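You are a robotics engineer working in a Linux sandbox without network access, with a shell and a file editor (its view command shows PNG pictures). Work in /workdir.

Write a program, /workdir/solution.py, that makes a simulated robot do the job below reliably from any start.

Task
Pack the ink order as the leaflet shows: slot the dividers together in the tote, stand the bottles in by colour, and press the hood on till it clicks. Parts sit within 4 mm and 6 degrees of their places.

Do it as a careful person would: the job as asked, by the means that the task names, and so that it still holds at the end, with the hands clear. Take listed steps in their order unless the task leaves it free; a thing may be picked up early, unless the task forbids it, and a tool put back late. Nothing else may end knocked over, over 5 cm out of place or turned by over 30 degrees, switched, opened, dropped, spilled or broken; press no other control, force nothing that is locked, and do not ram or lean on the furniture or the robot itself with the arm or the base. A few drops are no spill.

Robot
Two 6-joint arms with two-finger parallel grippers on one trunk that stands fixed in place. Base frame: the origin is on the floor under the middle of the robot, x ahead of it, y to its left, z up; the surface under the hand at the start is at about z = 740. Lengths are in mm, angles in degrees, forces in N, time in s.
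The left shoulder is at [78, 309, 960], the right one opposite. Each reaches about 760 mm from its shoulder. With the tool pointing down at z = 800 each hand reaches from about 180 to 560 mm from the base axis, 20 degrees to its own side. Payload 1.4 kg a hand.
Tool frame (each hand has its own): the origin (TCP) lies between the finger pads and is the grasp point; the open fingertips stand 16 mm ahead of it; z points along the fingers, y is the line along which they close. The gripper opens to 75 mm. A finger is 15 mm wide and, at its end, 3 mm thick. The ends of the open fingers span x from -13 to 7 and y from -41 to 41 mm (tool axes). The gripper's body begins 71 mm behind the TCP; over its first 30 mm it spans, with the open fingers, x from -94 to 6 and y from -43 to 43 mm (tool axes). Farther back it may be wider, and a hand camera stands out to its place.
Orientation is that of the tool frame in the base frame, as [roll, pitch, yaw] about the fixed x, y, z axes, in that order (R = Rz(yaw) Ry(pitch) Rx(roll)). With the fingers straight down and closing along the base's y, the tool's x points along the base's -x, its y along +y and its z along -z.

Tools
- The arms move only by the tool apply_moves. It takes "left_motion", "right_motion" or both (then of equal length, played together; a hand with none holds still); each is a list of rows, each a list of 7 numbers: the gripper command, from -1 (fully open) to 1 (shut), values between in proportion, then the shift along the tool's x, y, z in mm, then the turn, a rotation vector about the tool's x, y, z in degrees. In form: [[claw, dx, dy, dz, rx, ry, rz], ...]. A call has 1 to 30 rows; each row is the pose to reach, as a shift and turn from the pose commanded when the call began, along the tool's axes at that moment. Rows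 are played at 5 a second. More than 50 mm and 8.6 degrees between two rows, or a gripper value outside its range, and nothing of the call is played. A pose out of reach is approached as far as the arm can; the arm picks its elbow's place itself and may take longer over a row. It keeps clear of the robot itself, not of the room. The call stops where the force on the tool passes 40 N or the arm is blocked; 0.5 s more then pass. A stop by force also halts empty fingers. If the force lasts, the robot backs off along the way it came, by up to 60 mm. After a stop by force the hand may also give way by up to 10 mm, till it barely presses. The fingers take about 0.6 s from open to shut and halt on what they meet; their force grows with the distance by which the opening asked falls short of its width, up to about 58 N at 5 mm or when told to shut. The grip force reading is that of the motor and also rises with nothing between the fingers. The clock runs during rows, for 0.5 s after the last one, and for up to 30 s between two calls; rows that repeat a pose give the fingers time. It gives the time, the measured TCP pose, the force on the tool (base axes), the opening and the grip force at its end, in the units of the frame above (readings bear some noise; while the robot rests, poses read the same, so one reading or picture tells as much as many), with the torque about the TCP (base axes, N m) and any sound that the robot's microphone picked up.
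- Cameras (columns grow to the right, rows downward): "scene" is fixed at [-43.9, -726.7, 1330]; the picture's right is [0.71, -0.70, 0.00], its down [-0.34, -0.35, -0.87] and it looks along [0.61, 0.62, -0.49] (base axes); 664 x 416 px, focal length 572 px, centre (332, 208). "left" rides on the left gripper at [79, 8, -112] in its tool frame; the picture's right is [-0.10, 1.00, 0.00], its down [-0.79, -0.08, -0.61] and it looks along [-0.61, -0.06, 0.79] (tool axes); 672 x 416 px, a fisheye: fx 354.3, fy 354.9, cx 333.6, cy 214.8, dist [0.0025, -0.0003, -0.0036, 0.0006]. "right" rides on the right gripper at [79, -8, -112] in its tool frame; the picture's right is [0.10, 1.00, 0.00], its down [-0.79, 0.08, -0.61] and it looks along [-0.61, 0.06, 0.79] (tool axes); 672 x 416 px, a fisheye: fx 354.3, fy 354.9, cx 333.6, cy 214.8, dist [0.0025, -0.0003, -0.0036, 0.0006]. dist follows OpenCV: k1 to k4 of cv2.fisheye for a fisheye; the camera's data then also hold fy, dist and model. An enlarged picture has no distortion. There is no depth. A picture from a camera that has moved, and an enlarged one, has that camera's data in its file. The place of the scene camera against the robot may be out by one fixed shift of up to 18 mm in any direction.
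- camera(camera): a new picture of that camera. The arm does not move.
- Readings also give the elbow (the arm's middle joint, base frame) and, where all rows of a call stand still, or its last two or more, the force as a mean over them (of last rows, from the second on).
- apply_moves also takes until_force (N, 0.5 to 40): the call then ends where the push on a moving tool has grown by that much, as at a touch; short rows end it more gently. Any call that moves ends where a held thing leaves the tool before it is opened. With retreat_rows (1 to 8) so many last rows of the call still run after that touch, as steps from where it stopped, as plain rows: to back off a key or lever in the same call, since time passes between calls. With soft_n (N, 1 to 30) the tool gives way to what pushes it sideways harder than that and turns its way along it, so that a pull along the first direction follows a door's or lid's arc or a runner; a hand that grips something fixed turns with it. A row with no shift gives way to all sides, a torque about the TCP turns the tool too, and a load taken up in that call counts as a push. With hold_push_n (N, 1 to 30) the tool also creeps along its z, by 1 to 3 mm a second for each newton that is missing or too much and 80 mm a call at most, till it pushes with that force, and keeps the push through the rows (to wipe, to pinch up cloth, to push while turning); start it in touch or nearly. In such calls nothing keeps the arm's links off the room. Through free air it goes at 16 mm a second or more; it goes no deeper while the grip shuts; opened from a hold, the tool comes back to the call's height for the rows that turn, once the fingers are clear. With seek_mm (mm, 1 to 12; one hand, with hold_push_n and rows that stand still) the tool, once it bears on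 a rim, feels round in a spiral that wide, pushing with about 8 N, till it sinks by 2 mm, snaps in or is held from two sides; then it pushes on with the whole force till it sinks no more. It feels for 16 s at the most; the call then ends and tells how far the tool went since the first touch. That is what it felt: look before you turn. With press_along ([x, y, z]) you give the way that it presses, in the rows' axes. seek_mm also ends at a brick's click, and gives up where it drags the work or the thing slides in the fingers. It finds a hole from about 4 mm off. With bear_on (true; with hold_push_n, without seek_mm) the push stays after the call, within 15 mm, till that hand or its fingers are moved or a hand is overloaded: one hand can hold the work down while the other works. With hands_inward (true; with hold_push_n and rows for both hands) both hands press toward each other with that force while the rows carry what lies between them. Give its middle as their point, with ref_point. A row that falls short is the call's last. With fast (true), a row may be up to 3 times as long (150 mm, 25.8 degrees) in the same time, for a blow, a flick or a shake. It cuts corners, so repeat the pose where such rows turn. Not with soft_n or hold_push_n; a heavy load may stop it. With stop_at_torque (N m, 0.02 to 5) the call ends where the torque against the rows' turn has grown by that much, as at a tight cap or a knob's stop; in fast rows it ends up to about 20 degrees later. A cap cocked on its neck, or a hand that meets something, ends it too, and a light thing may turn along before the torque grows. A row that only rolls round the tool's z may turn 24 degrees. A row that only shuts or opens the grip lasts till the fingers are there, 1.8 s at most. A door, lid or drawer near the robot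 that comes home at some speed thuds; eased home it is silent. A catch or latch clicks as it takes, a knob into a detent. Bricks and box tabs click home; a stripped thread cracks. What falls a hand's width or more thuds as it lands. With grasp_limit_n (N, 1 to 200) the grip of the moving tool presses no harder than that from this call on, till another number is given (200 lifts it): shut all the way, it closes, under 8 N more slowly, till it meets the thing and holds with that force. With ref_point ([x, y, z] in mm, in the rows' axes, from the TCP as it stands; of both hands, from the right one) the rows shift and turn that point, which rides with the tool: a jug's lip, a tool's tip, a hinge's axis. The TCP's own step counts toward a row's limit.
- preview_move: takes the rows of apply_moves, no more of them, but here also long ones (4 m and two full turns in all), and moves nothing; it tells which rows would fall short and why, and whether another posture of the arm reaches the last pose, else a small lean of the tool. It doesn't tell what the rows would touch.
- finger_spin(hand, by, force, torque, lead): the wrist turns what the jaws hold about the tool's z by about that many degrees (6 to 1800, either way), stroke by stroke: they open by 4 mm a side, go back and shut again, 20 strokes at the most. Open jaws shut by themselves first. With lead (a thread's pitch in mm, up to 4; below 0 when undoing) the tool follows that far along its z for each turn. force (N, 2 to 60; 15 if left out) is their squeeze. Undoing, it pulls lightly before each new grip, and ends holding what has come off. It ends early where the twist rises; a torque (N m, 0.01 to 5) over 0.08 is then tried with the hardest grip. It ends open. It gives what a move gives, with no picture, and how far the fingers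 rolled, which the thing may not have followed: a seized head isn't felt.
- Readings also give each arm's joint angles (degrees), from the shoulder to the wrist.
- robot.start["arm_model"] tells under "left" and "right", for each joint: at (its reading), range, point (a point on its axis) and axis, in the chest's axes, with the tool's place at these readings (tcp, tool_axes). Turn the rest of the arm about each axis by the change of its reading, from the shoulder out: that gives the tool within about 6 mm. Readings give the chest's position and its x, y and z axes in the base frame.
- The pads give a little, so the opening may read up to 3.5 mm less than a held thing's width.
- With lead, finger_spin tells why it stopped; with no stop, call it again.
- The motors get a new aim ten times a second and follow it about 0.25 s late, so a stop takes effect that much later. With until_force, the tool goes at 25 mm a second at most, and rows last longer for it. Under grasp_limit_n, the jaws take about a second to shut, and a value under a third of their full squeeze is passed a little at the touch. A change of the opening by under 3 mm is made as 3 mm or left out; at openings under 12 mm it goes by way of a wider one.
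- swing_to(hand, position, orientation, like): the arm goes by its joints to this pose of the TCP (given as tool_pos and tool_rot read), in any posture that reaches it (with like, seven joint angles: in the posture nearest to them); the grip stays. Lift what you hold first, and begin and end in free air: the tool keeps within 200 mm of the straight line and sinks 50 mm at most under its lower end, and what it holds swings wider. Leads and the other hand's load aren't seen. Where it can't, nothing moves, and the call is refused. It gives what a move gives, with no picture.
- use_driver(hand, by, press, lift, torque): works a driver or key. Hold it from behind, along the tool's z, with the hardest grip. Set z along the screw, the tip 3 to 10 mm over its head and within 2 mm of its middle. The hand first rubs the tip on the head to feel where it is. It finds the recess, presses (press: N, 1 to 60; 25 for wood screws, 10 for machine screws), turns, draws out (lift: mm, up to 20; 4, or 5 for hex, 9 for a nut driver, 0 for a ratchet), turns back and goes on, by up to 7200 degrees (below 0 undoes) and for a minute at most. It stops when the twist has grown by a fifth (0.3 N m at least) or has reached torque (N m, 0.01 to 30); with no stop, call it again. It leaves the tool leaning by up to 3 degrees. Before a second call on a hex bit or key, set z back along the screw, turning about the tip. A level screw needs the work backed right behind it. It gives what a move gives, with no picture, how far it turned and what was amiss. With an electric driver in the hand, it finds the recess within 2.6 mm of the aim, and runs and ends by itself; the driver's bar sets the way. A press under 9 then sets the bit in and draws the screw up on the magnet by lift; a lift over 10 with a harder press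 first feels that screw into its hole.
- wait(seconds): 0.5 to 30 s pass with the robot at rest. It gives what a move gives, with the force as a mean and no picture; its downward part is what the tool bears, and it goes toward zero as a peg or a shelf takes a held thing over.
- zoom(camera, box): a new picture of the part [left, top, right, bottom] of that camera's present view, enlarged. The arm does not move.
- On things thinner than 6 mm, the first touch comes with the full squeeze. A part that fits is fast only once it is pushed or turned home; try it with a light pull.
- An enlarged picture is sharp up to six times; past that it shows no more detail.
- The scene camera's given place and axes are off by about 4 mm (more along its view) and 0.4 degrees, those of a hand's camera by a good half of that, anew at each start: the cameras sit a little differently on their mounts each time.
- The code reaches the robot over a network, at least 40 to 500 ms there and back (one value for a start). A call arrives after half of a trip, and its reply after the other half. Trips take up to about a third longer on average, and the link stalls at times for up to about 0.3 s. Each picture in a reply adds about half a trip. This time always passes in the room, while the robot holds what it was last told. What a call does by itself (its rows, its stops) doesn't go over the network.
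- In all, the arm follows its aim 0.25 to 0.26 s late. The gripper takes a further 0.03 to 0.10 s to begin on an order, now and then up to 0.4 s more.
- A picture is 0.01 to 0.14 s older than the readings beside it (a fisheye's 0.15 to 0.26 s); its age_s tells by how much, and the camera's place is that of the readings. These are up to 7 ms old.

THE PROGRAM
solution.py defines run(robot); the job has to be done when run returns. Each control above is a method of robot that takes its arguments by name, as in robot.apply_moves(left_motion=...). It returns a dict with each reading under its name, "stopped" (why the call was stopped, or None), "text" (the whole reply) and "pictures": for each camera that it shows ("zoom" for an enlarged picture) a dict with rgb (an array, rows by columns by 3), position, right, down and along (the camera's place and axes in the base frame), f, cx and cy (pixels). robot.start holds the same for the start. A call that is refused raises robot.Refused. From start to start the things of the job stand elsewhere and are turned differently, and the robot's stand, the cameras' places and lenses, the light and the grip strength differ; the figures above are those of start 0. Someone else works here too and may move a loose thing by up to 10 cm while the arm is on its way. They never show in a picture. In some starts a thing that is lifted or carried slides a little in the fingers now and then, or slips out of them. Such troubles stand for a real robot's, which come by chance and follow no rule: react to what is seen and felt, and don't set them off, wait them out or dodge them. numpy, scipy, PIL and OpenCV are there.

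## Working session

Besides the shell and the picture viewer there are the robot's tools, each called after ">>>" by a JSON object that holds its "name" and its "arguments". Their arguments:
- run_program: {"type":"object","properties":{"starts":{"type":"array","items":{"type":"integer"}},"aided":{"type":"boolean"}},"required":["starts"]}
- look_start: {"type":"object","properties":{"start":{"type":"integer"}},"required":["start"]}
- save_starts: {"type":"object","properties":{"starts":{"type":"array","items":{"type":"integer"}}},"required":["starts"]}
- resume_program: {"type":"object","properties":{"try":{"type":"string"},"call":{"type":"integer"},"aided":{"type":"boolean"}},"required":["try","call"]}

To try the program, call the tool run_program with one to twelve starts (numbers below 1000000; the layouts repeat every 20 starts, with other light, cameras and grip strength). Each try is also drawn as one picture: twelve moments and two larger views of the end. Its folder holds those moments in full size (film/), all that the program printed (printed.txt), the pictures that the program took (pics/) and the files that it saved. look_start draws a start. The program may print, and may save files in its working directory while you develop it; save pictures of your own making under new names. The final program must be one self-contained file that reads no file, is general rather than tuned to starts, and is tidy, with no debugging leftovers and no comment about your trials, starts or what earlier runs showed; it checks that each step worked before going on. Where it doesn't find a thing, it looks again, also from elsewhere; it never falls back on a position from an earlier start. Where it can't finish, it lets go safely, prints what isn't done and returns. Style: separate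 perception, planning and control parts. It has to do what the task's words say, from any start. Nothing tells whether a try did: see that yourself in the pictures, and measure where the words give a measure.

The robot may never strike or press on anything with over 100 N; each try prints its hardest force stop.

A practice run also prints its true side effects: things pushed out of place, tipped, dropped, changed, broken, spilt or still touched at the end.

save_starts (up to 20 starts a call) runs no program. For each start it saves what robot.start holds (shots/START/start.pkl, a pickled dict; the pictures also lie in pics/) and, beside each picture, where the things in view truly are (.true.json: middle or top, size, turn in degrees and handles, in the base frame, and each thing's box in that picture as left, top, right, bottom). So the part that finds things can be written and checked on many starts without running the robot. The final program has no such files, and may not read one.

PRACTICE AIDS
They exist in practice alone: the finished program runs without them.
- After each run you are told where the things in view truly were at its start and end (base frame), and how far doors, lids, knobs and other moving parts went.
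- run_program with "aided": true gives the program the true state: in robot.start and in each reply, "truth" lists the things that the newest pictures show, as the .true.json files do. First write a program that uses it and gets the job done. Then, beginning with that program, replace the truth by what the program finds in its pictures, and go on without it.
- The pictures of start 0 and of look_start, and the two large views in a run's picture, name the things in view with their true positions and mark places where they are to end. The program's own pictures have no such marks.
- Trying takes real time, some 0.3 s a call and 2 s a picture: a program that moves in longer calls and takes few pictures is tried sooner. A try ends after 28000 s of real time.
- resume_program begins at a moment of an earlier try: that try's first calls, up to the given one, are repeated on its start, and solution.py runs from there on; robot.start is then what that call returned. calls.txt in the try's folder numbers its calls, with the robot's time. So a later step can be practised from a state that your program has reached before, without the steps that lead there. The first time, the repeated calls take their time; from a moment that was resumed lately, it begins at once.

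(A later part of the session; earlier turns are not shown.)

```bash
cd /workdir && cp clean_050.py solution.py && cat src/70_job.py
```

```text
# =============================================================================
# Control: the job, step by step.
# =============================================================================

# Places for the left hand, as position, heading and lean; the right one takes their mirror images.
# These are relative to the tote's foot:
TOTE_VIEWS = [([-65, 115, 240], -20, 20), ([-120, 60, 250], -15, 25), ([-70, 190, 250], -45, 30)]
RACK_VIEWS = [([-55, 260, 240], 0, 20), ([-110, 330, 250], -10, 20), ([-100, 200, 250], 20, 25)]
WATCH = {LONG: ([-160, 130, 200], -35, 45), SHORT: ([-70, 225, 235], -60, 50)}
HOOD_WATCH = [([-160, 130, 250], -35, 45), ([-70, 225, 250], -60, 50)]
# and these are in the base frame:
PARKED = ([370, 340, 990], 0, 10)
ASIDE = ([330, 480, 1000], 20, 10)
HOOD_VIEWS = [([480, 450, 980], 15, 20), ([380, 430, 1000], 10, 12), ([440, 300, 1000], 0, 18),
              ([400, 520, 1000], 30, 15)]
BOTTLE_VIEWS = [([410, 340, 1000], 0, 14), ([520, 340, 985], 0, 22), ([440, 450, 1000], -25, 20),
                ([440, 200, 1000], 15, 20), ([310, 320, 1000], 0, 5), ([400, 450, 1000], 30, 15),
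                ([340, 120, 1000], -25, 10)]
HOVER = 6.0             # the height over a gate from which a thing is aimed
CLEAR = TABLE + 125     # the height over which nothing stands
ATTEMPTS = 20


class Job:
    def __init__(self, robot):
        calibration = Calibration({side: Linkage(robot.start, side) for side in ("left", "right")})
        self.hands = self.left, self.right = [Hand(robot, side, calibration) for side in ("left", "right")]
        self.left.partner, self.right.partner = self.right, self.left
        self.scene = Scene(calibration, {"left": self.left, "right": self.right})
        self.tote = self.scene.tote
        self.setbacks = 0           # how often the present step has failed
        self.plan = None            # the transfer that it last took in hand

    # ---- moving about ----

    def travel(self, hand, tool, pivot=(0, 0, 0)):
        hand.reset_aim()
        joints, _ = within_reach(hand, tool, apply(tool, pivot))
        if joints is None:
            raise Failure(f"the {hand.side} hand cannot reach there")
        if np.abs(joints - hand.joints).max() > 2 and hand.follow(free_path(self.scene, hand, joints)):
            raise Failure(f"the {hand.side} hand met something on its way")

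    def stand(self, hand, place, origin=(0, 0, 0)):
        (x, y, z), heading, lean = place
        side = 1 if hand is self.left else -1
        self.travel(hand, pose(np.add(origin, [x, side * y, z]), tool_rotation(side * heading, lean)))

    def stand_by_tote(self, hand, place):
        self.stand(hand, place, self.tote.frame[:3, 3])

    def rise(self, hand, height, pivot=(0, 0, 0)):
        if hand.follow(straight_path(hand, shifted(hand.frame, height * UP), pivot=pivot)):
            raise Failure(f"the {hand.side} hand was held back")

    def get_clear(self, hand):
        """Lift a hand, with what it holds, over everything."""
        points = apply(hand.frame, np.vstack(hand_probes(hand.opening)))
        if hand.load:
            points = np.vstack([points, apply(hand.load.frame, hand.load.hull.corners)])
        if points[:, 2].min() < CLEAR:
            self.rise(hand, CLEAR + 10 - points[:, 2].min())

    def steer(self, hand, locate, goal, tolerances, rounds):
        """Creep until the tool is at goal(), which locate() brings up to date.  Tells whether it is."""
        for attempt in range(rounds + 1):
            locate()

            def miss(joints):
                return offset(goal(), hand.tool_at(joints)) / tolerances

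            if np.abs(miss(hand.joints)).max() <= 1:
                return True
            if attempt == rounds or not hand.creep(miss):
                return False

    # ---- gripping ----

    def poise(self, plan, distance):
        plan.thing.move_to(plan.source, plan.thing.holder)
        plan.hand.claw = 1 - 2 * plan.opening / FULL_OPENING
        self.travel(plan.hand, plan.poised(distance))

    def grasp(self, plan):
        hand, thing = plan.hand, plan.thing
        hand.set_opening(0)
        if not max(thing.width - 3.5, 1) < hand.opening < thing.width + 1.5:
            hand.set_opening(plan.opening)
            self.scene.misses.append(plan.poised(0))
            if thing.colour in BOTTLES:
                self.scene.forget(thing)
            raise Failure(f"the fingers did not close on the {thing.name}")
        if thing.home is None:
            thing.home = thing.frame
        thing.move_to(thing.frame, hand)
        hand.load, hand.gripped, self.plan = thing, thing.place, plan
        hand.trail.unsettle(0.15)

    def release(self, hand, opening, holder):
        hand.load.move_to(hand.load.frame, holder)
        hand.load = None
        hand.set_opening(opening)
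        hand.trail.unsettle(0.15)

    def set_down(self, hand, goal):
        """Set the load down, and lift the hand clear."""
        load = hand.load
        tool = goal @ inverse(load.place)
        self.travel(hand, shifted(tool, 30 * UP), load.place[:3, 3])
        self.see_held(hand)
        tool = goal @ inverse(load.place)
        hand.follow(straight_path(hand, shifted(tool, 20 * UP), shifted(tool, -5 * UP), step=3.0), touching=True)
        self.release(hand, load.width + 14, None)
        load.move_to(shifted(load.frame, (goal[2, 3] - load.frame[2, 3]) * UP))
        self.get_clear(hand)

    def let_go(self):
        """Set down what the hands hold."""
        for hand in self.hands:
            if hand.load:
                self.stand(hand.partner, PARKED)
                self.set_down(hand, plan_set_down(self.scene, hand))

    # ---- putting things in their places ----

    def height_over(self, thing, gate):
        return apply(thing.frame, gate.key)[2] - apply(self.tote.frame @ gate.goal, gate.key)[2]

    def enter(self, hand, locate, gate):
        """Lower the load through a gate.  Tells whether it went in.

        Only the shoulder moves on the way in, so the place where the load will cross the
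        gate's level is known beforehand; the other joints set that place while it hovers.
        """
        load, patience, pushes = hand.load, 0, 0
        for _ in range(24):
            rider, target = load.place @ pose(gate.key), self.tote.frame @ gate.goal @ pose(gate.key)
            level, height = target[2, 3], self.height_over(load, gate)

            def miss(joints):
                errors = offset(target, hand.tool_at(hand.lowered(joints, rider, level)) @ rider)
                errors[2] = (hand.tool_at(joints) @ rider)[2, 3] - level - HOVER
                return errors / gate.tolerances

            def lower(to):
                hand.step(hand.lowered(hand.joints, rider, level + to) - hand.joints, touching=height < 2 or to < 0)

            aligned = np.abs(np.delete(miss(hand.joints), 2)).max() <= 1 + 0.1 * patience
            if height < gate.passed + gate.slack * (pushes >= 2) and (pushes or aligned or height < -2):
                return True
            if pushes >= 4:     # it rests on something that was not foreseen
                return False
            if height < 2 and (pushes >= 2 or not pushes and not aligned):
                lower(HOVER + 2)
                patience, pushes = 0 if pushes else patience + 1, 0
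            elif (height < 2 or aligned and height < 3 * HOVER or patience >= 6
                  or not hand.creep(miss, touching=gate.passed > 0)):
                lower(gate.aim)
                pushes += 1
            else:
                patience, pushes = patience + 1, 0
            locate()
        return False

    def feel_through(self, hand, locate, gate):
        """Lead the load along a gate's way; the soft wrist lets it slide along what it meets."""
        tools = [self.tote.frame @ frame @ inverse(hand.load.place) for frame in gate.way]
        hand.follow(straight_path(hand, *tools, step=2.5), touching=True)
        locate()
        return self.height_over(hand.load, gate) < gate.passed

    def hover(self, hand, gate, height):
        """Carry the load to some height over a gate."""
        self.travel(hand, shifted(self.tote.frame @ gate.goal, height * UP) @ inverse(hand.load.place),
                    apply(hand.load.place, gate.key))

    def insert(self, hand, locate, *routes):
        """Pass the load through the gates of a route; where one is missed, begin anew by the next route."""
        routes = (5 * routes)[:5]
        for gates, following in zip(routes, routes[1:]):
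            locate()
            if all((self.feel_through if gate.way else self.enter)(hand, locate, gate) for gate in gates):
                return
            starts = [shifted(self.tote.frame @ route[0].goal, 2 * HOVER * UP) for route in (gates, following)]
            hand.follow(straight_path(hand, *(np.array(starts) @ inverse(hand.load.place))), touching=True)
        raise Failure(f"the {hand.load.name} did not go in")

    def sink(self, hand, goal, level_at, end_at):
        """Take the load down in line with a pose, from one height over it to another."""
        frame = self.tote.frame @ goal
        level_at = min(level_at, hand.load.frame[2, 3] - frame[2, 3])
        tools = [shifted(frame, height * UP) @ inverse(hand.load.place) for height in (level_at, end_at)]
        hand.follow(straight_path(hand, *tools, step=4.0), touching=True)

    def seated(self, frame, seat):
        errors = offset(self.tote.frame @ seat, frame)
        return np.abs(errors[:2]).max() < 4 and errors[2] < 2 and np.abs(errors[3:5]).max() < 3.5

    def bear_down(self, posts, most):
        """Press with the fingertips of (hand, pose) pairs, by turns and up to a force each.  Tells of a click."""
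        for hand, tool in posts:
            hand.follow(straight_path(hand, shifted(tool, -4 * UP), step=3.0), touching=True)
            hand.heard = ""
        clicked = False
        for force, (hand, tool) in itertools.product(np.arange(6, most + 1, 4), posts):
            sunk = (apply(hand.frame, FINGERTIP) - apply(tool, FINGERTIP)) * UP
            stopped = hand.push(hand.joints_for(shifted(tool, sunk))[0], force)
            clicked = "snap" in hand.heard or "click" in hand.heard
            if clicked or stopped:
                break
        for hand, _ in posts:
            hand.push(hand.joints, 0)
        for hand, _ in posts:
            self.rise(hand, 45)
        return clicked

    # ---- finding things ----

    def look_for(self, name, hand, find, places, origin=(0, 0, 0)):
        for place in places:
            self.stand(hand, place, origin)
            if find(hand, hand.look()):
                return
        raise Failure(f"the {name} was not found")

    def survey(self):
        """Find the tote with each hand's camera, and then the other things."""
        def find_tote(hand, view):
            self.scene.fix_on_fingers(hand, view)
            found = self.scene.fix_on_tote(hand, view, 0.48)
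            if found and not self.scene.leaflet.sightings:
                self.scene.find_leaflet(hand, view)
            return found

        self.look_for("tote", self.right, find_tote, TOTE_VIEWS, self.tote.frame[:3, 3])
        self.survey_bottles(self.right)
        self.stand_by_tote(self.right, WATCH[LONG])
        self.scene.fix_on_tote(self.right, self.right.look())
        self.look_for("tote", self.left, find_tote, TOTE_VIEWS, self.tote.frame[:3, 3])
        self.look_for("rack", self.left, self.scene.find_rack, RACK_VIEWS, self.tote.frame[:3, 3])
        self.look_for("hood", self.left, self.scene.find_hood, HOOD_VIEWS)

    def survey_bottles(self, hand):
        """Look over a hand's side of the table until as many bottles of each colour are known as there are cells."""
        for place in BOTTLE_VIEWS:
            self.stand(hand, place)
            view = hand.look()
            self.scene.fix_on_tote(hand, view)
            self.scene.find_bottles(hand, view, toppled=self.setbacks > 0)
            if self.scene.all_found():
                return

    def search_propped(self, colour):
        """Look for a bottle that leans or lies on other things, until two pictures agree on one."""
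        places = [(place, self.tote.frame[:3, 3]) for place in TOTE_VIEWS] + [(place,) for place in BOTTLE_VIEWS[:4]]
        seen = []
        for hand, place in itertools.product((self.right, self.left), places):
            self.stand(hand.partner, PARKED)
            self.stand(hand, *place)
            view = hand.look()
            self.scene.fix_on_tote(hand, view)
            bottle = self.scene.find_propped(hand, view, colour)
            if bottle:
                seen.append(apply(bottle.frame, BOTTLE_CORE))
                bottle.sightings = sum(np.abs(core - seen[-1]).max() < 9 for core in seen)
                if bottle.sightings > 1:
                    self.scene.add(bottle)
                    return

    def inspect_cells(self):
        """Look into the tote, from several sides if a bottle is missing."""
        self.stand(self.left, PARKED)
        for place in TOTE_VIEWS:
            self.stand_by_tote(self.right, place)
            view = self.right.look()
            if self.scene.fix_on_tote(self.right, view):
                self.scene.find_packed(self.right, view)
                if not self.scene.missing_colours():
                    return

    def watch(self, watcher, thing, guesses=None):
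        """Measure a thing against the tote, both in one picture."""
        points = np.vstack([apply(t.frame, t.body.corners) for t in (self.tote, thing)])
        for own in ([3, 3, 3, 1.5, 1.5, 1.5], [8, 8, 8, 5, 5, 3]):
            view = watcher.look(points)
            if self.scene.fix_on_tote(watcher, view, loose=thing) and self.scene.measure(
                    watcher, view, thing, own, 0.25, guesses, 0 if guesses else 4):
                return thing.frame
        raise Failure(f"the {thing.name} could not be seen at the tote")

    def see_held(self, hand):
        """Measure the tote, and a held bottle, in the hand's own picture."""
        view = hand.look()
        self.scene.fix_on_tote(hand, view)
        if hand.load.colour in BOTTLES:
            self.scene.measure_held(hand, view)

    # ---- dividers ----

    def take_divider(self, plan):
        hand, scene = plan.hand, self.scene

        def locate():
            if not scene.measure(hand, hand.look(), plan.thing.holder or plan.thing, [2, 2, 1, 0.3, 0.3, 1], 0.3):
                raise Failure(f"the {plan.thing.name} is not where it was")

        self.poise(plan, 55)
        self.steer(hand, locate, partial(plan.poised, 34), [4, 2, 4, 2, 2, 2], 3)
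        self.steer(hand, locate, partial(plan.poised, 0), [2.5, 1.5, 2.5, 1.2, 1.5, 1.2], 3)
        self.grasp(plan)
        self.rise(hand, 35)

    def set_divider(self, plan, seat, length):
        hand, watcher, divider = plan.hand, plan.hand.partner, plan.thing
        _, _, height, roll, _, _ = offset(self.tote.frame @ seat, plan.goal)
        gates, locate = divider_gates(seat, length, roll), partial(self.watch, watcher, divider)
        self.hover(hand, gates[0], 3 * HOVER)
        self.see_held(hand)
        self.stand_by_tote(watcher, WATCH[length])
        self.insert(hand, locate, gates)
        goal = shifted(seat, height * UP)
        for overshoot in (3, 7, 12) if height < 40 else ():
            self.sink(hand, goal, TOTE_RIM - TOTE_FLOOR - 20 - height, -overshoot)
            if self.seated(locate(), goal):
                break
        if abs(roll) > 5:
            self.right_up(hand, seat)
        else:
            self.release(hand, DIVIDER_OPENING, self.tote)
        self.rise(hand, max(45 - height, 30))

    def right_up(self, hand, seat):
        """Let a leaning divider go, and push it upright with the finger that it leans on."""
        across = (self.tote.frame @ seat)[:3, 1]
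        gap = across @ ((self.tote.frame @ seat)[:3, 3] - hand.frame[:3, 3])
        self.release(hand, 12, self.tote)
        beyond = shifted(hand.frame, (gap + 4.5 * np.sign(gap)) * across)
        hand.follow(straight_path(hand, beyond, step=2.0), touching=True)

    def in_guides(self, seat):
        """The poses in which a divider may stand or stick over its seat."""
        return [shifted(self.tote.frame @ seat, height * UP) for height in range(0, 50, 9)]

    def settle(self, divider, watcher, seat, length):
        """See that a divider stands on the tote's floor; push it down if neither hand sees it there."""
        for _ in range(4):
            for hand in (watcher, watcher.partner):
                self.stand_by_tote(hand, WATCH[length])
                if self.seated(self.watch(hand, divider, self.in_guides(seat) + [divider.frame]), seat):
                    divider.place = seat
                    return
                self.stand(hand, PARKED)
            raised = np.sign(divider.frame[2, 0]) * (abs(divider.frame[2, 0]) > 0.03)
            along = 68 * raised or (20 if length == LONG else 0)
            hand, tool = plan_press(self.scene, self.hands, apply(divider.frame, [along, 0, DIVIDER_HEIGHT]))
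            hand.claw = 1.0
            self.travel(hand, shifted(tool, 25 * UP))
            self.steer(hand, lambda: self.scene.fix_on_tote(hand, hand.look()), lambda: shifted(tool, 6 * UP),
                       [1.5, 1.5, 3, 3, 3, 3], 4)
            self.bear_down([(hand, tool)], 10)
            self.stand(watcher.partner, PARKED)
        raise Failure(f"the {divider.name} does not stand on the tote's floor")

    def trace_divider(self, divider, seat, length):
        """Look for a divider that has slipped: in its guides, where both hands must see it, and in the rack."""
        def seen(hand, place, guesses):
            self.stand(hand.partner, PARKED)
            self.stand_by_tote(hand, place)
            view = hand.look()
            self.scene.fix_on_tote(hand, view)
            return self.scene.measure(hand, view, divider, [3, 3, 4, 3, 3, 2], 0.52, guesses, 0)

        if all(seen(hand, WATCH[length], self.in_guides(seat)) for hand in self.hands):
            divider.move_to(divider.frame, self.tote)
        elif seen(self.left, RACK_VIEWS[self.setbacks % len(RACK_VIEWS)], [self.plan.source]):
            divider.move_to(self.plan.source, self.scene.rack)
        else:
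            raise Failure(f"the {divider.name} is neither in its guides nor in the rack")
        self.scene.add(divider)

    def fetch_divider(self, seat, length):
        scene = self.scene
        if self.setbacks:
            self.stand(self.right, PARKED)
            self.look_for("rack", self.left, scene.find_rack, RACK_VIEWS, self.tote.frame[:3, 3])
        waiting = [d for d in scene.dividers if d.holder is scene.rack and d.body is DIVIDERS[length]]
        plan = plan_divider(scene, waiting, seat, length)
        if plan.hand is None:
            raise Failure("no way was found to put a divider in")
        if plan.hand is self.right:
            self.stand(self.left, ASIDE)
        else:
            self.stand_by_tote(self.right, WATCH[length])
        self.take_divider(plan)

    def pack_divider(self, seat, length):
        if self.plan and self.plan.thing.holder is None:
            self.trace_divider(self.plan.thing, seat, length)
        if not self.plan or self.plan.thing.holder is self.scene.rack:
            self.fetch_divider(seat, length)
        plan = self.plan
        if (self.tote.frame @ seat)[:3, 0] @ plan.goal[:3, 0] < 0:
            seat = seat @ upright([0, 0, 0], 180)
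        if plan.hand.load:
            self.set_divider(plan, seat, length)
        self.settle(plan.thing, plan.hand.partner, seat, length)

    # ---- bottles ----

    def take_bottle(self, plan):
        hand, bottle, scene = plan.hand, plan.thing, self.scene
        bottle.width = 2 * (BOTTLE_RADIUS if plan.opening == WIDE_OPENING else CAP_RADIUS)
        own = ([3, 3, 3, 3, 2, 0.1] if is_propped(bottle.frame) else [1, 4, 4, 3, 0.3, 0.1] if is_lying(bottle.frame)
               else [3, 3, 1, 0.3, 0.3, 0.1])

        def locate(strict=True):
            view = hand.look()
            if bottle.holder is self.tote:
                scene.fix_on_tote(hand, view)
            elif scene.measure(hand, view, bottle, own, 0.35):
                plan.keep_turn(plan.grip[:3, 3])
            elif strict:
                scene.forget(bottle)
                raise Failure(f"the {bottle.name} is not where it was")

        self.stand(hand.partner, PARKED)
        if is_lying(bottle.frame):      # take aim from over the standing ones, and go straight down between them
            self.poise(plan, 120)
            self.steer(hand, partial(locate, strict=False), partial(plan.poised, 115), [9, 9, 12, 4, 4, 4], 2)
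            hand.follow(straight_path(hand, plan.poised(100), plan.poised(45)))
        else:
            self.poise(plan, 45)
        self.steer(hand, locate, partial(plan.poised, 40), [9, 9, 12, 4, 4, 4], 2)
        hand.follow(straight_path(hand, plan.poised(28), plan.poised(0)))
        self.steer(hand, partial(locate, strict=False), partial(plan.poised, 0), [3, 2.5, 2.5, 2, 2.5, 4], 3)
        self.grasp(plan)

    def move_bottle(self, plan):
        hand, goal = plan.hand, inverse(self.tote.frame) @ plan.goal
        self.take_bottle(plan)
        self.rise(hand, BOTTLE_HEIGHT + 15, hand.load.place[:3, 3])
        if np.all(np.abs(goal[:2, 3]) < TOTE_INSIDE):
            gate = mouth_gate(upright(nearest_cell(goal), yaw_of(goal)))
            self.hover(hand, gate, 42)
            self.insert(hand, partial(self.see_held, hand), [gate])
            self.set_bottle(hand)
        else:
            self.set_down(hand, plan.goal)

    def set_bottle(self, hand):
        """Stand a held bottle in the middle of the cell that it is in, and measure where it has come to stand."""
        bottle = hand.load
        place = inverse(self.tote.frame) @ bottle.frame
        seat = upright(nearest_cell(place), yaw_of(place))
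        self.sink(hand, seat, 55, HOVER + 2)
        self.insert(hand, partial(self.see_held, hand), [floor_gate(seat)])
        self.release(hand, BOTTLE_OPENING - 4, self.tote)
        bottle.place = seat
        self.rise(hand, 45)
        view = hand.look()
        if self.scene.fix_on_tote(hand, view, loose=bottle):
            self.scene.measure_packed(hand, view, bottle)

    def centre_bottles(self):
        """Set anew the bottles that stand off the middle of their cells."""
        for bottle in self.scene.bottles():
            while self.scene.is_off_centre(bottle):
                bottle.corrections += 1
                plan = plan_centring(self.scene, bottle)
                if plan.hand:
                    self.take_bottle(plan)
                    self.rise(plan.hand, 2 * HOVER)
                    self.set_bottle(plan.hand)

    def next_bottle_move(self, colour):
        """A propped bottle comes first, then one that is wrong in the tote, one that stands, and one that lies."""
        scene = self.scene
        waiting = sorted((bottle for bottle in scene.bottles([colour]) if not scene.is_packed(bottle)),
                         key=lambda bottle: -bottle.sightings)
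        standing = [bottle for bottle in waiting if not is_lying(bottle.frame)]
        standing = [bottle for bottle in standing if bottle.holder is self.tote][:1] or standing
        cells = [cell for cell in CELLS[colour] if scene.bottle_in(cell) in (None, *standing)]
        plans = itertools.chain((plan_raising(scene, bottle) for bottle in waiting if is_propped(bottle.frame)),
                                [plan_bottle(scene, standing, cells)],
                                (plan_raising(scene, bottle) for bottle in waiting if is_lying(bottle.frame)),
                                (plan_clearing(scene, bottle) for bottle in waiting))
        plan = next((plan for plan in plans if plan.hand), None)
        if plan is None:
            raise Failure(f"no way was found to put a {COLOUR_NAMES[colour]} bottle in" if waiting
                          else f"a {COLOUR_NAMES[colour]} bottle was not found")
        return plan

    def pack_bottles(self, colour):
        def complete():
            return sum(map(self.scene.is_packed, self.scene.bottles([colour]))) == len(CELLS[colour])

        self.let_go()
        self.stand(self.left, PARKED)
        self.survey_bottles(self.right)
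        if self.setbacks:
            self.inspect_cells()
        if self.setbacks and colour in self.scene.missing_colours():
            self.stand(self.right, PARKED)
            self.survey_bottles(self.left)
        if self.setbacks and colour in self.scene.missing_colours():
            self.search_propped(colour)
        for _ in range(14):
            if complete():
                self.inspect_cells()
                self.centre_bottles()
                if complete():
                    return
            self.move_bottle(self.next_bottle_move(colour))
            self.centre_bottles()
        raise Failure(f"the {COLOUR_NAMES[colour]} bottles are not all in their cells")

    # ---- hood ----

    def take_hood(self, plan):
        hand, hood = plan.hand, plan.thing

        def locate():
            if not self.scene.measure(hand, hand.look(), hood, [3, 3, 1, 0.3, 0.3, 1], 0.25, body=HANDLE):
                raise Failure("the hood is not where it was")
            plan.keep_turn(np.subtract(HANDLE_CENTRE, [HANDLE_SIZE[0], 0, 0]))

        self.poise(plan, 60)
        self.steer(hand, locate, partial(plan.poised, 52), [8, 5, 8, 3, 3, 3], 2)
        hand.follow(straight_path(hand, plan.poised(30), plan.poised(2)))
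        self.steer(hand, lambda: None, partial(plan.poised, 0), [2, 3, 3, 2, 2, 2], 3)
        self.grasp(plan)
        self.rise(hand, max(CLEAR - 15 - hood.frame[2, 3], 40))

    def fetch_hood(self):
        self.stand(self.right, PARKED)
        if self.scene.hood.holder is None:
            self.look_for("hood", self.left, self.scene.find_hood, HOOD_VIEWS)
        plan = plan_hood(self.scene)
        if plan.hand is None:
            raise Failure("no way was found to put the hood on")
        self.stand(plan.hand.partner, PARKED)
        self.take_hood(plan)

    def set_hood(self, plan):
        hand, watcher, hood = plan.hand, plan.hand.partner, plan.thing
        routes = plan_hood_routes(self.scene, hand, inverse(self.tote.frame) @ plan.goal)
        self.hover(hand, routes[0][0], 65)
        for place in HOOD_WATCH:
            self.stand_by_tote(watcher, place)
            self.watch(watcher, hood)
        self.hover(hand, routes[0][0], 3 * HOVER)
        self.insert(hand, partial(self.watch, watcher, hood), *routes)
        self.release(hand, HOOD_OPENING, self.tote)
        self.rise(hand, 45)

    def hood_sits(self):
        """Whether the hood rests level on the tote's flange, by the mean of two views."""
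        hood, errors = self.scene.hood, []
        self.stand(self.left, PARKED)
        for place in HOOD_WATCH[::-1]:
            self.stand_by_tote(self.right, place)
            errors.append(offset(self.tote.frame, self.watch(self.right, hood))[:3] - HOOD_SEAT[:3, 3])
        return np.abs(np.mean(errors, 0)).max() < 4 and angle_between(hood.frame[:3, 2], UP) < 3.5

    def press_hood(self):
        """Both hands press on the hood's top, with more in reserve after each setback."""
        self.stand(self.right, PARKED)
        posts = plan_hood_press(self.scene, 32 + 4 * self.setbacks)
        for hand, tool in posts:
            hand.claw = 1.0
            self.travel(hand, shifted(tool, 30 * UP))
        if not self.bear_down(posts, 22):
            raise Failure("the hood did not click")

    def close_tote(self):
        hood = self.scene.hood
        if hood.holder is None or hood.holder is self.tote and not self.hood_sits():
            self.fetch_hood()
        if hood.holder in self.hands:
            self.set_hood(self.plan)
            if not self.hood_sits():
                raise Failure("the hood does not sit on the tote")
        self.press_hood()

    # ---- the whole ----

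    def steps(self):
        return [("finding the things", self.survey),
                *[(f"divider {number}", partial(self.pack_divider, *seat))
                  for number, seat in enumerate(DIVIDER_SEATS, 1)],
                *[(f"the {name} bottles", partial(self.pack_bottles, colour)) for colour, name in COLOUR_NAMES.items()],
                ("the hood", self.close_tote)]

    def persist(self, name, step):
        """Do a step; where it fails, lift the hands clear and take it up again.  Tells whether it was done."""
        self.plan = None
        for self.setbacks in range(ATTEMPTS):
            try:
                for hand in self.hands if self.setbacks else ():
                    self.get_clear(hand)
                step()
                return True
            except (Failure, np.linalg.LinAlgError) as failure:
                print(f"Setback with {name}: {failure}.")
                if isinstance(failure, Slipped):
                    self.scene.forget(failure.thing)
        return False

    def withdraw(self):
        for hand in self.hands:
            self.get_clear(hand)
        self.let_go()
        for hand in self.hands:
            self.stand(hand, PARKED)


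def run(robot):
    job = Job(robot)
    steps = job.steps()
    while steps and job.persist(*steps[0]):
        steps.pop(0)
    job.persist("withdrawing", job.withdraw)
    print("Not done: " + ", ".join(name for name, _ in steps) + "." if steps else "The order is packed.")
```

```bash
cd /workdir && cat src/40_scene.py
```

```text
# =============================================================================
# Perception, part 2: where the hands and the things truly are.
# =============================================================================

PLAY = np.array([1.5, 1.5, 1.0, 0.5, 0.5, 0.5])     # how far a fit of the tote's contents may mislead
IN_FINGERS = [0.3, 1.5, 2.0, 1.0, 1.5, 0.1]         # how far a bottle may shift and turn about the grip
IN_CELL = [2.5, 2.5, 0.1, 0.1, 0.1, 0.1]            # and in its cell
OFF_CENTRE = 2.4                                    # how far from its cell's middle it may be left
SWINGS = (-4.5, 4.5, -9, 9)                         # how far a knock may swing it in the fingers
WHOLE = 100                                         # the edge points of a held bottle that nothing hides
# How a toppled bottle may rest: the slope of its axis, and the height of its lowest point over the table.
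FLAT = (0, 0)
PROPPED = [(-45, 0), (-22, 0), (18, 0), (35, 0), (55, 0), (0, DIVIDER_TOP), (25, DIVIDER_TOP - 8),
           (55, DIVIDER_TOP - 16), (-25, DIVIDER_TOP - 8)]


class Failure(Exception):
    """A step that could not be done."""


class Calibration:
    """A Kalman filter over the errors of both arms' readings, with the tote as its landmark.

    An arm has an offset in each joint and one of the tool; the tote has x, y and yaw.
    """

    def __init__(self, linkages):
        self.linkages = linkages
        self.slices = {"left": slice(0, 12), "right": slice(12, 24)}
        self.state = np.r_[np.zeros(24), 540.0, -30.0, 0.0]
        self.doubt = np.diag(np.r_[np.tile([1, 3, 4, 4, 2, 3.5, 3, 3, 3, 0.5, 0.5, 0.5], 2), 45, 60, 6] ** 2)
        self.last = {side: linkage.at for side, linkage in linkages.items()}
        for side, y in (("left", 150), ("right", -150)):
            joints = linkages[side].solve(pose([480, y, 850], tool_rotation(0, 20)))[0]
            slopes = slopes_of(lambda change: self.tool(side, joints, change)[:3, 3], 27)
            self._update(slopes, np.zeros(3), np.eye(3) * 6.0 ** 2)

    def tool(self, side, joints, change=0):
        errors = (self.state + change)[self.slices[side]]
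        return nudge(self.linkages[side].forward(joints + errors[:6])[0], errors[6:])

    def tote(self, change=0):
        x, y, yaw = (self.state + change)[24:]
        return upright([x, y, TABLE], yaw)

    def joints(self, side, tools):
        """The readings at which the tool truly has these poses, and the room left to the limits."""
        linkage, errors = self.linkages[side], self.state[self.slices[side]]
        joints, slack = linkage.solve(np.asarray(tools) @ inverse(nudge(np.eye(4), errors[6:])))
        return joints - errors[:6], np.minimum(slack, linkage.room(joints - errors[:6]))

    def drift(self, side, joints):
        """The errors change a little with the posture, and the joints have some play."""
        moved = np.abs(joints - self.last[side])
        play = np.minimum(moved, [0.2, 0.1, 0.1, 0.1, 0.1, 0.1]) + 0.012 * moved + 0.02
        shift = 0.3 + 0.02 * np.linalg.norm(moved)
        index = np.arange(27)[self.slices[side]]
        self.doubt[index, index] += np.r_[play, [shift] * 3, [shift / 6] * 3] ** 2
        self.last[side] = joints

    def expect(self, side, joints, mount, place=np.eye(4), on_tote=True):
        """The pose in the camera's frame of a place on the tote or in the room, and its slopes by the state."""
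        def seen(change=0):
            where = self.tote(change) @ place if on_tote else place
            return inverse(self.tool(side, joints, change) @ mount) @ where

        self.drift(side, joints)
        expected = seen()
        return expected, slopes_of(lambda change: offset(expected, seen(change)), 27)

    def learn(self, side, joints, mount, fit):
        """Take in a fit of the tote."""
        noise = fit.doubt + np.diag([0.15, 0.15, 0.15, 0.05, 0.05, 0.05]) ** 2
        before, doubt = self.state.copy(), self.doubt.copy()
        for _ in range(3):
            self.doubt = doubt.copy()
            expected, slopes = self.expect(side, joints, mount)
            surprise = offset(expected, fit.frame) + slopes @ (self.state - before)
            self.state = before.copy()
            self._update(slopes, surprise, noise)

    def _update(self, slopes, surprise, noise):
        gain = self.doubt @ slopes.T @ np.linalg.inv(slopes @ self.doubt @ slopes.T + noise)
        self.state = self.state + gain @ surprise
        self.doubt = self.doubt - gain @ slopes @ self.doubt
        self.doubt = (self.doubt + self.doubt.T) / 2


@dataclass(eq=False)
class Thing:
    name: str
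    body: Body                  # its shape in pictures
    hull: Body                  # its shape as an obstacle
    place: np.ndarray           # its pose in its holder's frame
    holder: object = None       # a hand, the tote, the rack, or None for the table
    width: float = 0.0          # where it is gripped
    colour: int = OTHER
    weight: float = 0.0
    sightings: int = 0          # how often a look over the table has found it
    home: np.ndarray = None     # its pose when it was first taken up
    corrections: int = 0        # how often it has been taken up again to centre it

    @property
    def frame(self):
        return self.place if self.holder is None else self.holder.frame @ self.place

    @property
    def middle(self):
        return apply(self.frame, self.body.middle)

    def move_to(self, frame, holder=None):
        self.holder = holder
        self.place = frame if holder is None else inverse(holder.frame) @ frame


def new_bottle(colour, place, holder=None):
    return Thing(f"{COLOUR_NAMES[colour]} bottle", BOTTLES[colour], BOTTLE_HULL, place, holder, 2 * CAP_RADIUS, colour,
                 BOTTLE_WEIGHT)


def nearest_cell(place):
    return min(ALL_CELLS, key=lambda cell: np.linalg.norm(cell - place[:3, 3]))


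def is_lying(frame):
    return frame[2, 2] < 0.93


def is_propped(frame):
    """Whether a toppled bottle leans or lies on something else than the table."""
    return is_lying(frame) and apply(frame, BOTTLE_HULL.middle)[2] > TABLE + BOTTLE_RADIUS + 8


def end_for_end(frame):
    """A lying bottle turned round about its label."""
    return frame @ pose([0, 0, 74], turn([180, 0, 0]))


class Tote:
    name, body, hull, holder, colour = "tote", TOTE, TOTE_HULL, None, OTHER

    def __init__(self, calibration):
        self.calibration = calibration

    @property
    def frame(self):
        return self.calibration.tote()


class Scene:
    """What is known of the things, and how pictures bring it up to date."""

    def __init__(self, calibration, hands):
        self.calibration, self.hands = calibration, hands
        self.tote = Tote(calibration)
        self.things = [self.tote]
        self.misses = []            # the tool's poses for the grasps that failed
        self.rack = Thing("rack", RACK, RACK_HULL, np.eye(4))
        # Until the leaflet is seen, the room right behind the tote counts as taken.
        self.leaflet = Thing("leaflet", LEAFLET, LEAFLET_HULL, pose([125, 0, 0]), self.tote)
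        self.hood = Thing("hood", HOOD, HOOD, np.eye(4), width=2 * HANDLE_SIZE[1], weight=HOOD_WEIGHT)
        self.dividers = [Thing("long divider" if length == LONG else "short divider", DIVIDERS[length],
                               DIVIDERS[length], place, self.rack, 3.0)
                         for length, place in zip(RACK_LENGTHS, RACK_PLACES)]

    def add(self, *things):
        self.things += [thing for thing in things if thing not in self.things]

    def forget(self, *things):
        self.things = [thing for thing in self.things if thing not in things]

    def bottles(self, colours=BOTTLES):
        return [thing for thing in self.things if thing.colour in colours]

    def bottle_in(self, cell):
        return next((bottle for bottle in self.bottles() if bottle.holder is self.tote
                     and np.linalg.norm(bottle.place[:2, 3] - cell[:2]) < PITCH / 2), None)

    def missing_colours(self):
        return [colour for colour, cells in CELLS.items() if len(self.bottles([colour])) < len(cells)]

    def all_found(self):
        """Whether there is a bottle for each cell, with those that lie seen more than once."""
        return (all(len(self.bottles([colour])) == len(cells) for colour, cells in CELLS.items())
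                and all(bottle.sightings > 1 for bottle in self.bottles() if is_lying(bottle.frame)))

    def is_packed(self, bottle):
        """Whether a bottle stands on the floor of a cell of its colour."""
        return bottle.holder is self.tote and bottle.place[2, 2] > np.cos(np.radians(5)) and any(
            np.abs(bottle.place[:3, 3] - cell).max() < 6 for cell in CELLS[bottle.colour])

    def is_off_centre(self, bottle):
        """Whether a packed bottle stands too far from the middle of its cell; each correction allows a little more."""
        return self.is_packed(bottle) and (np.linalg.norm((bottle.place[:3, 3] - nearest_cell(bottle.place))[:2])
                                           > OFF_CENTRE + 0.12 * bottle.corrections)

    def hiding(self, hand, *apart):
        """The bodies that may hide something from a hand's camera, in the camera's frame."""
        to_camera = inverse(hand.camera)
        placed = [(hand_body(other.opening, 3 if other is hand else 4), to_camera @ other.frame)
                  for other in self.hands.values()]
        return placed + [(thing.body, to_camera @ thing.frame) for thing in self.things if thing not in apart]

    @staticmethod
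    def with_parts(thing, parts):
        return Group([(thing.body, np.eye(4))] + [(part.body, part.place) for part in parts])

    def spread(self, hand, frame, own, on_tote):
        """The doubt about a thing's pose in a hand's picture: its own, and that about the hand."""
        place = inverse(self.tote.frame) @ frame if on_tote else frame
        slopes = self.calibration.expect(hand.side, hand.joints, hand.mount, place, on_tote)[1]
        return np.diag(np.square(own)) + slopes @ self.calibration.doubt @ slopes.T

    @staticmethod
    def fix_on_fingers(hand, view):
        """Correct the camera's place on a hand by where its picture shows the open fingers."""
        fits = [find_body(view, OPEN_FINGERS, shifted(inverse(hand.stated_mount), [0, 0, depth]),
                          np.diag([2.5, 2, 2.5, 0.1, 0.1, 0.1]) ** 2, tries=1) for depth in range(-8, 9, 4)]
        hand.mount = inverse(max(fits, key=lambda fit: fit.support).frame)

    def fix_on_tote(self, hand, view, least=0.3, loose=None):
        """Correct a hand's readings by where its picture shows the tote.  Tells whether it does.

        What stands in the tote helps to find it, but has some play, so its own edges have the last word.
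        """
        parts = [thing for thing in self.things if thing.holder is self.tote and thing not in (self.hood, loose)]
        others = self.hiding(hand, self.tote, *parts)
        whole = Group([(TOTE, np.eye(4)), (NEST, np.eye(4)), *((part.body, part.place) for part in parts)])
        rough = find_body(view, whole, inverse(hand.camera) @ self.tote.frame,
                          self.spread(hand, self.tote.frame, [2, 2, 2, 0.6, 0.6, 0.6], True), others, max(least, 0.4))
        if rough.support < least or rough.points < 50:
            return False
        others += [(body, rough.frame @ place) for body, place in whole.parts[1:]]
        fit = fit_body(view, TOTE, rough.frame, rough.doubt + np.diag(PLAY) ** 2, others, 4.0)
        self.calibration.learn(hand.side, hand.joints, hand.mount, fit)
        return True

    def measure(self, hand, view, thing, own, least=0.4, guesses=None, tries=4, body=None):
        """Update a thing's pose from a hand's picture; own is the doubt about each guess at it.

        Tells how well the picture supports it, or 0 where that is too little.
        """
        parts = [divider for divider in self.dividers if divider.holder is thing]
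        body = body or self.with_parts(thing, parts)
        others, marker = self.hiding(hand, thing, *parts), HANDLE if thing is self.hood else None
        fit = max((find_body(view, body, inverse(hand.camera) @ guess,
                             self.spread(hand, guess, own, thing.holder is self.tote), others,
                             tries=tries, marker=marker) for guess in guesses or [thing.frame]),
                  key=lambda found: found.worth)
        if fit.support < least or fit.points < 15:
            return 0.0
        thing.move_to(hand.camera @ fit.frame, thing.holder)
        return fit.support

    def measure_held(self, hand, view):
        """A held bottle may slide and swing in the fingers; its distance, which shows poorly, stays as gripped.

        A wide swing can be told only where the whole bottle shows.
        """
        bottle, others = hand.load, self.hiding(hand, hand.load)

        def fit_about(gripped):
            spread = spread_about(inverse(gripped)[:3, 3], IN_FINGERS)
            return max((find_body(view, bottle.body, inverse(hand.mount) @ gripped @ pose(-slide * UP), spread, others,
                                  tries=1) for slide in (0, 5, 10)), key=lambda found: found.worth)

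        fit = fit_about(hand.gripped)
        for gripped in [pose(rotation=turn([0, swing, 0])) @ hand.gripped for swing in SWINGS if fit.points >= WHOLE]:
            swung = fit_about(gripped)
            if swung.points >= WHOLE and swung.support > max(1.12 * fit.support, 0.45):
                fit, hand.gripped = swung, gripped
        if fit.support >= 0.25 and fit.points >= 15:
            bottle.place = hand.mount @ fit.frame
        if fit.support >= 0.5 and fit.points >= 15:
            hand.gripped = hand.gripped @ pose(offset(hand.gripped, bottle.place)[2] * UP)

    def measure_packed(self, hand, view, bottle):
        """Update where in its cell a bottle stands, from a picture in which the tote has been found."""
        centred = upright(nearest_cell(bottle.place), yaw_of(bottle.place))
        return self.measure(hand, view, bottle, IN_CELL, 0.2, [self.tote.frame @ centred], tries=1)

    def find_rack(self, hand, view):
        """The rack with the dividers that are in it, to the left of the tote."""
        beside = self.tote.frame @ pose([-10, 250, 0])
        for shift, own in (((0, 0), (35, 20)), ((-60, 40), (40, 40)), ((40, 60), (40, 40))):
            if self.measure(hand, view, self.rack, [*own, 1, 0.3, 0.3, 8], 0.48, [shifted(beside, [*shift, 0])]):
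                self.add(self.rack, *(divider for divider in self.dividers if divider.holder is self.rack))
                return True
        return False

    def find_leaflet(self, hand, view):
        """The leaflet behind the tote, by the stretch of table that its paper hides."""
        spots = apply(self.tote.frame, list(itertools.product(range(100, 300, 6), range(-420, 421, 6), [0])))
        pixels, shown = self.in_view(hand, view, spots)
        colours = np.log((view.sample(pixels[None])[0, shown] + 6) / (np.median(view.rgb, (0, 1)) + 6))
        paper = np.clip((colours[:, 0] - colours[:, 1] - 0.12) / 0.06, -1, colours[:, 1:].min(1) > -0.1)
        eye = hand.camera[:3, 3]

        def miss(guess):
            frame = shifted(self.tote.frame @ upright([*guess[:2], 0], guess[2]), -eye)
            return -paper @ (trace([(LEAFLET, frame)], unit(spots[shown] - eye))[3] == 0)

        best = differential_evolution(miss, [(110, 240), (-180, 180), (-18, 18)], maxiter=25, popsize=8, seed=0,
                                      polish=False)
        if -best.fun > 0.5 * np.maximum(paper, 0).sum() + 30:
            self.leaflet.place = upright([*best.x[:2], 0], best.x[2])
            self.leaflet.sightings += 1

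    def find_hood(self, hand, view):
        """The hood on the table, by its yellow handle."""
        count, _, stats, middles = cv2.connectedComponentsWithStats(
            (likeness(view.rgb, YELLOW) > 0.5).astype(np.uint8))
        for blob in sorted(range(1, count), key=lambda index: -stats[index, cv2.CC_STAT_AREA])[:3]:
            spot = on_level(hand.camera, view.rays(middles[blob]), TABLE + HANDLE_CENTRE[2])
            if stats[blob, cv2.CC_STAT_AREA] < 150 or not 200 < spot[0] < 850:
                continue
            guesses = [upright([*spot[:2], TABLE], yaw) for yaw in range(-90, 90, 30)]
            if self.measure(hand, view, self.hood, [6, 6, 1, 0.3, 0.3, 10], 0.42, guesses, tries=2):
                self.add(self.hood)
                return True
        return False

    def find_bottles(self, hand, view, toppled=False):
        """Bring the bottles on the table up to date: add the new ones and forget those that are gone."""
        unseen = [bottle for bottle in self.bottles() if bottle.holder is None]
        taken = [(thing.hull, thing.frame) for thing in self.things if thing not in unseen]
        found = bottle_guesses(view, hand.camera, BOTTLES)
        for colour, guess in found + (bottle_guesses(view, hand.camera, BOTTLES, FLAT) if toppled else []):
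            middle, core = apply(guess, BOTTLE_HULL.middle), apply(guess, BOTTLE_CORE)
            marks, share = (BOTTLE_FLANKS, 0.65) if is_lying(guess) else (BOTTLE_TOP, 0.6)
            if (any(body.clearance(apply(inverse(frame), core)).min() < 14 for body, frame in taken)
                    or self.in_view(hand, view, apply(guess, marks), *unseen)[1].mean() < share):
                continue
            known = [old for old in unseen if np.linalg.norm(middle - old.middle) < 38]
            bottle = next((old for old in known if old.colour == colour), None) or new_bottle(colour, guess)
            own, guesses = (([1, 8, 6, 8, 0.3, 0.1], [guess, end_for_end(guess)]) if is_lying(guess)
                            else ([6, 6, 1, 0.3, 0.3, 0.1], [guess]))
            if self.measure(hand, view, bottle, own, 0.5, guesses, tries=0):
                bottle.sightings += 1
                taken.append((bottle.hull, bottle.frame))
                unseen = [old for old in unseen if old not in known]
                self.forget(*known)
                self.add(bottle)
        self.forget(*[bottle for bottle in unseen if self.colour_share(hand, view, bottle) < 0.35])

    def find_propped(self, hand, view, colour):
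        """The bottle that a picture shows best to lean or lie on other things, if any."""
        def possible(frame):
            gap = min(thing.body.clearance(apply(inverse(thing.frame) @ frame, BOTTLE_CORE)).min()
                      for thing in (*self.things, self.leaflet))
            return 8 < gap < 45 and self.in_view(hand, view, apply(frame, BOTTLE_FLANKS))[1].mean() > 0.65

        guesses, bottle = [], new_bottle(colour, np.eye(4))
        for rest in PROPPED:
            frames = (frame for _, frame in bottle_guesses(view, hand.camera, [colour], rest))
            guesses += itertools.islice(filter(possible, frames), 2)
        guesses += list(map(end_for_end, guesses))
        if guesses and self.measure(hand, view, bottle, [8, 8, 8, 8, 10, 0.1], 0.5, guesses, tries=0):
            return bottle
        return None

    def find_packed(self, hand, view):
        """Bring the bottles in the tote up to date; one that is missing may have fallen into a free cell."""
        def merit(bottle):
            return self.measure_packed(hand, view, bottle) + np.nan_to_num(self.colour_share(hand, view, bottle)) / 2

        for bottle in filter(None, map(self.bottle_in, ALL_CELLS)):
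            if self.colour_share(hand, view, bottle) < 0.3:
                self.forget(bottle)
            else:
                self.measure_packed(hand, view, bottle)
        for colour in self.missing_colours():
            guesses = [new_bottle(colour, pose(cell), self.tote) for cell in ALL_CELLS if not self.bottle_in(cell)]
            merits = [merit(guess) for guess in guesses]
            if max(merits, default=0) > (0.82 if colour == BLACK else 0.5):     # an empty cell is dark, too
                self.add(guesses[np.argmax(merits)])

    def in_view(self, hand, view, points, *apart):
        """The points' pixels, and which of the points the picture shows."""
        seen = apply(inverse(hand.camera), points)
        pixels = view.project(seen)
        free = trace(self.hiding(hand, *apart), unit(seen))[0] > np.linalg.norm(seen, axis=1)
        return pixels, free & view.contains(pixels, 5) & (seen[:, 2] > 0)

    def colour_share(self, hand, view, bottle):
        """How much of a bottle's top has its colour in a picture; not a number if that is hidden."""
        pixels, shown = self.in_view(hand, view, apply(bottle.frame, BOTTLE_TOP), bottle)
        return view.likeness_at(pixels[None, shown], bottle.colour, 1.5).mean() if shown.mean() > 0.45 else np.nan


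def bottle_guesses(view, camera, colours, rest=None):
    """The likeliest (colour, pose) pairs, by a picture's colours, of bottles that stand or else rest in some way."""
    across = np.arange(-540, 540, 4) + np.copysign(140, camera[1, 3])
    grid = np.stack(np.meshgrid(np.arange(200, 800, 4), across, TABLE), -1)[:, :, 0]
    facing = np.arctan2(camera[1, 3] - grid[..., 1], camera[0, 3] - grid[..., 0])

    def ring(radius, height, angles):
        return [np.stack([radius * np.cos(a), radius * np.sin(a), height + 0 * a], -1)
                for a in facing + np.radians(angles)[:, None, None]]

    def standing():
        return (np.eye(4), [*BOTTLE_TOP, *ring(BOTTLE_RADIUS, 55, [-45, 0, 45])],
                ring(BOTTLE_RADIUS, 44, [-45, 0, 45]) + ring(CAP_RADIUS + 4, BOTTLE_HEIGHT, [130, 180, 230]))

    def toppled(heading, slope, level):
        frame = lying([0, 0, 0], heading, slope)
        frame[2, 3] = level - apply(frame, BOTTLES[BLUE].corners)[:, 2].min()
        coloured = [(5, s * y, z) for y, z in ((12, 8), (14, 62), (8, 78), (7, 96)) for s in (-1, 1)]
        plain = [(20, 0, 37), (0, 0, 122), *[(0, s * y, z) for y, z in ((34, 60), (23, 98)) for s in (-1, 1)]]
        return frame, apply(frame, coloured), apply(frame, plain)

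    patterns = [toppled(heading, *rest) for heading in range(0, 360, 15)] if rest else [standing()]
    scores, found = {colour: [] for colour in colours}, []
    for _, *parts in patterns:
        parts = [[view.project(apply(inverse(camera), grid + point)) for point in part] for part in parts]
        for colour in colours:
            inside, beside = (np.mean([view.likeness_at(pixels, colour, 1.0) for pixels in part], 0) for part in parts)
            scores[colour].append(cv2.GaussianBlur(inside - 0.45 * beside, (0, 0), 0.7) * (inside > 0.6))
    for colour, maps in scores.items():
        score, which = np.max(maps, 0), np.argmax(maps, 0)
        peaks = (score > 0) & (score == cv2.dilate(score, np.ones((7, 7))))
        found += [(merit, colour, shifted(patterns[index][0], spot))
                  for merit, index, spot in zip(score[peaks], which[peaks], grid[peaks])]
    return [item[1:] for item in sorted(found, key=lambda item: -item[0])[:60]]


def on_level(camera, rays, height):
    """Where rays from a camera meet a level plane."""
    rays = rays @ camera[:3, :3].T
    return camera[:3, 3] + rays * (height - camera[2, 3]) / np.minimum(rays[..., 2:], -1e-3)
```

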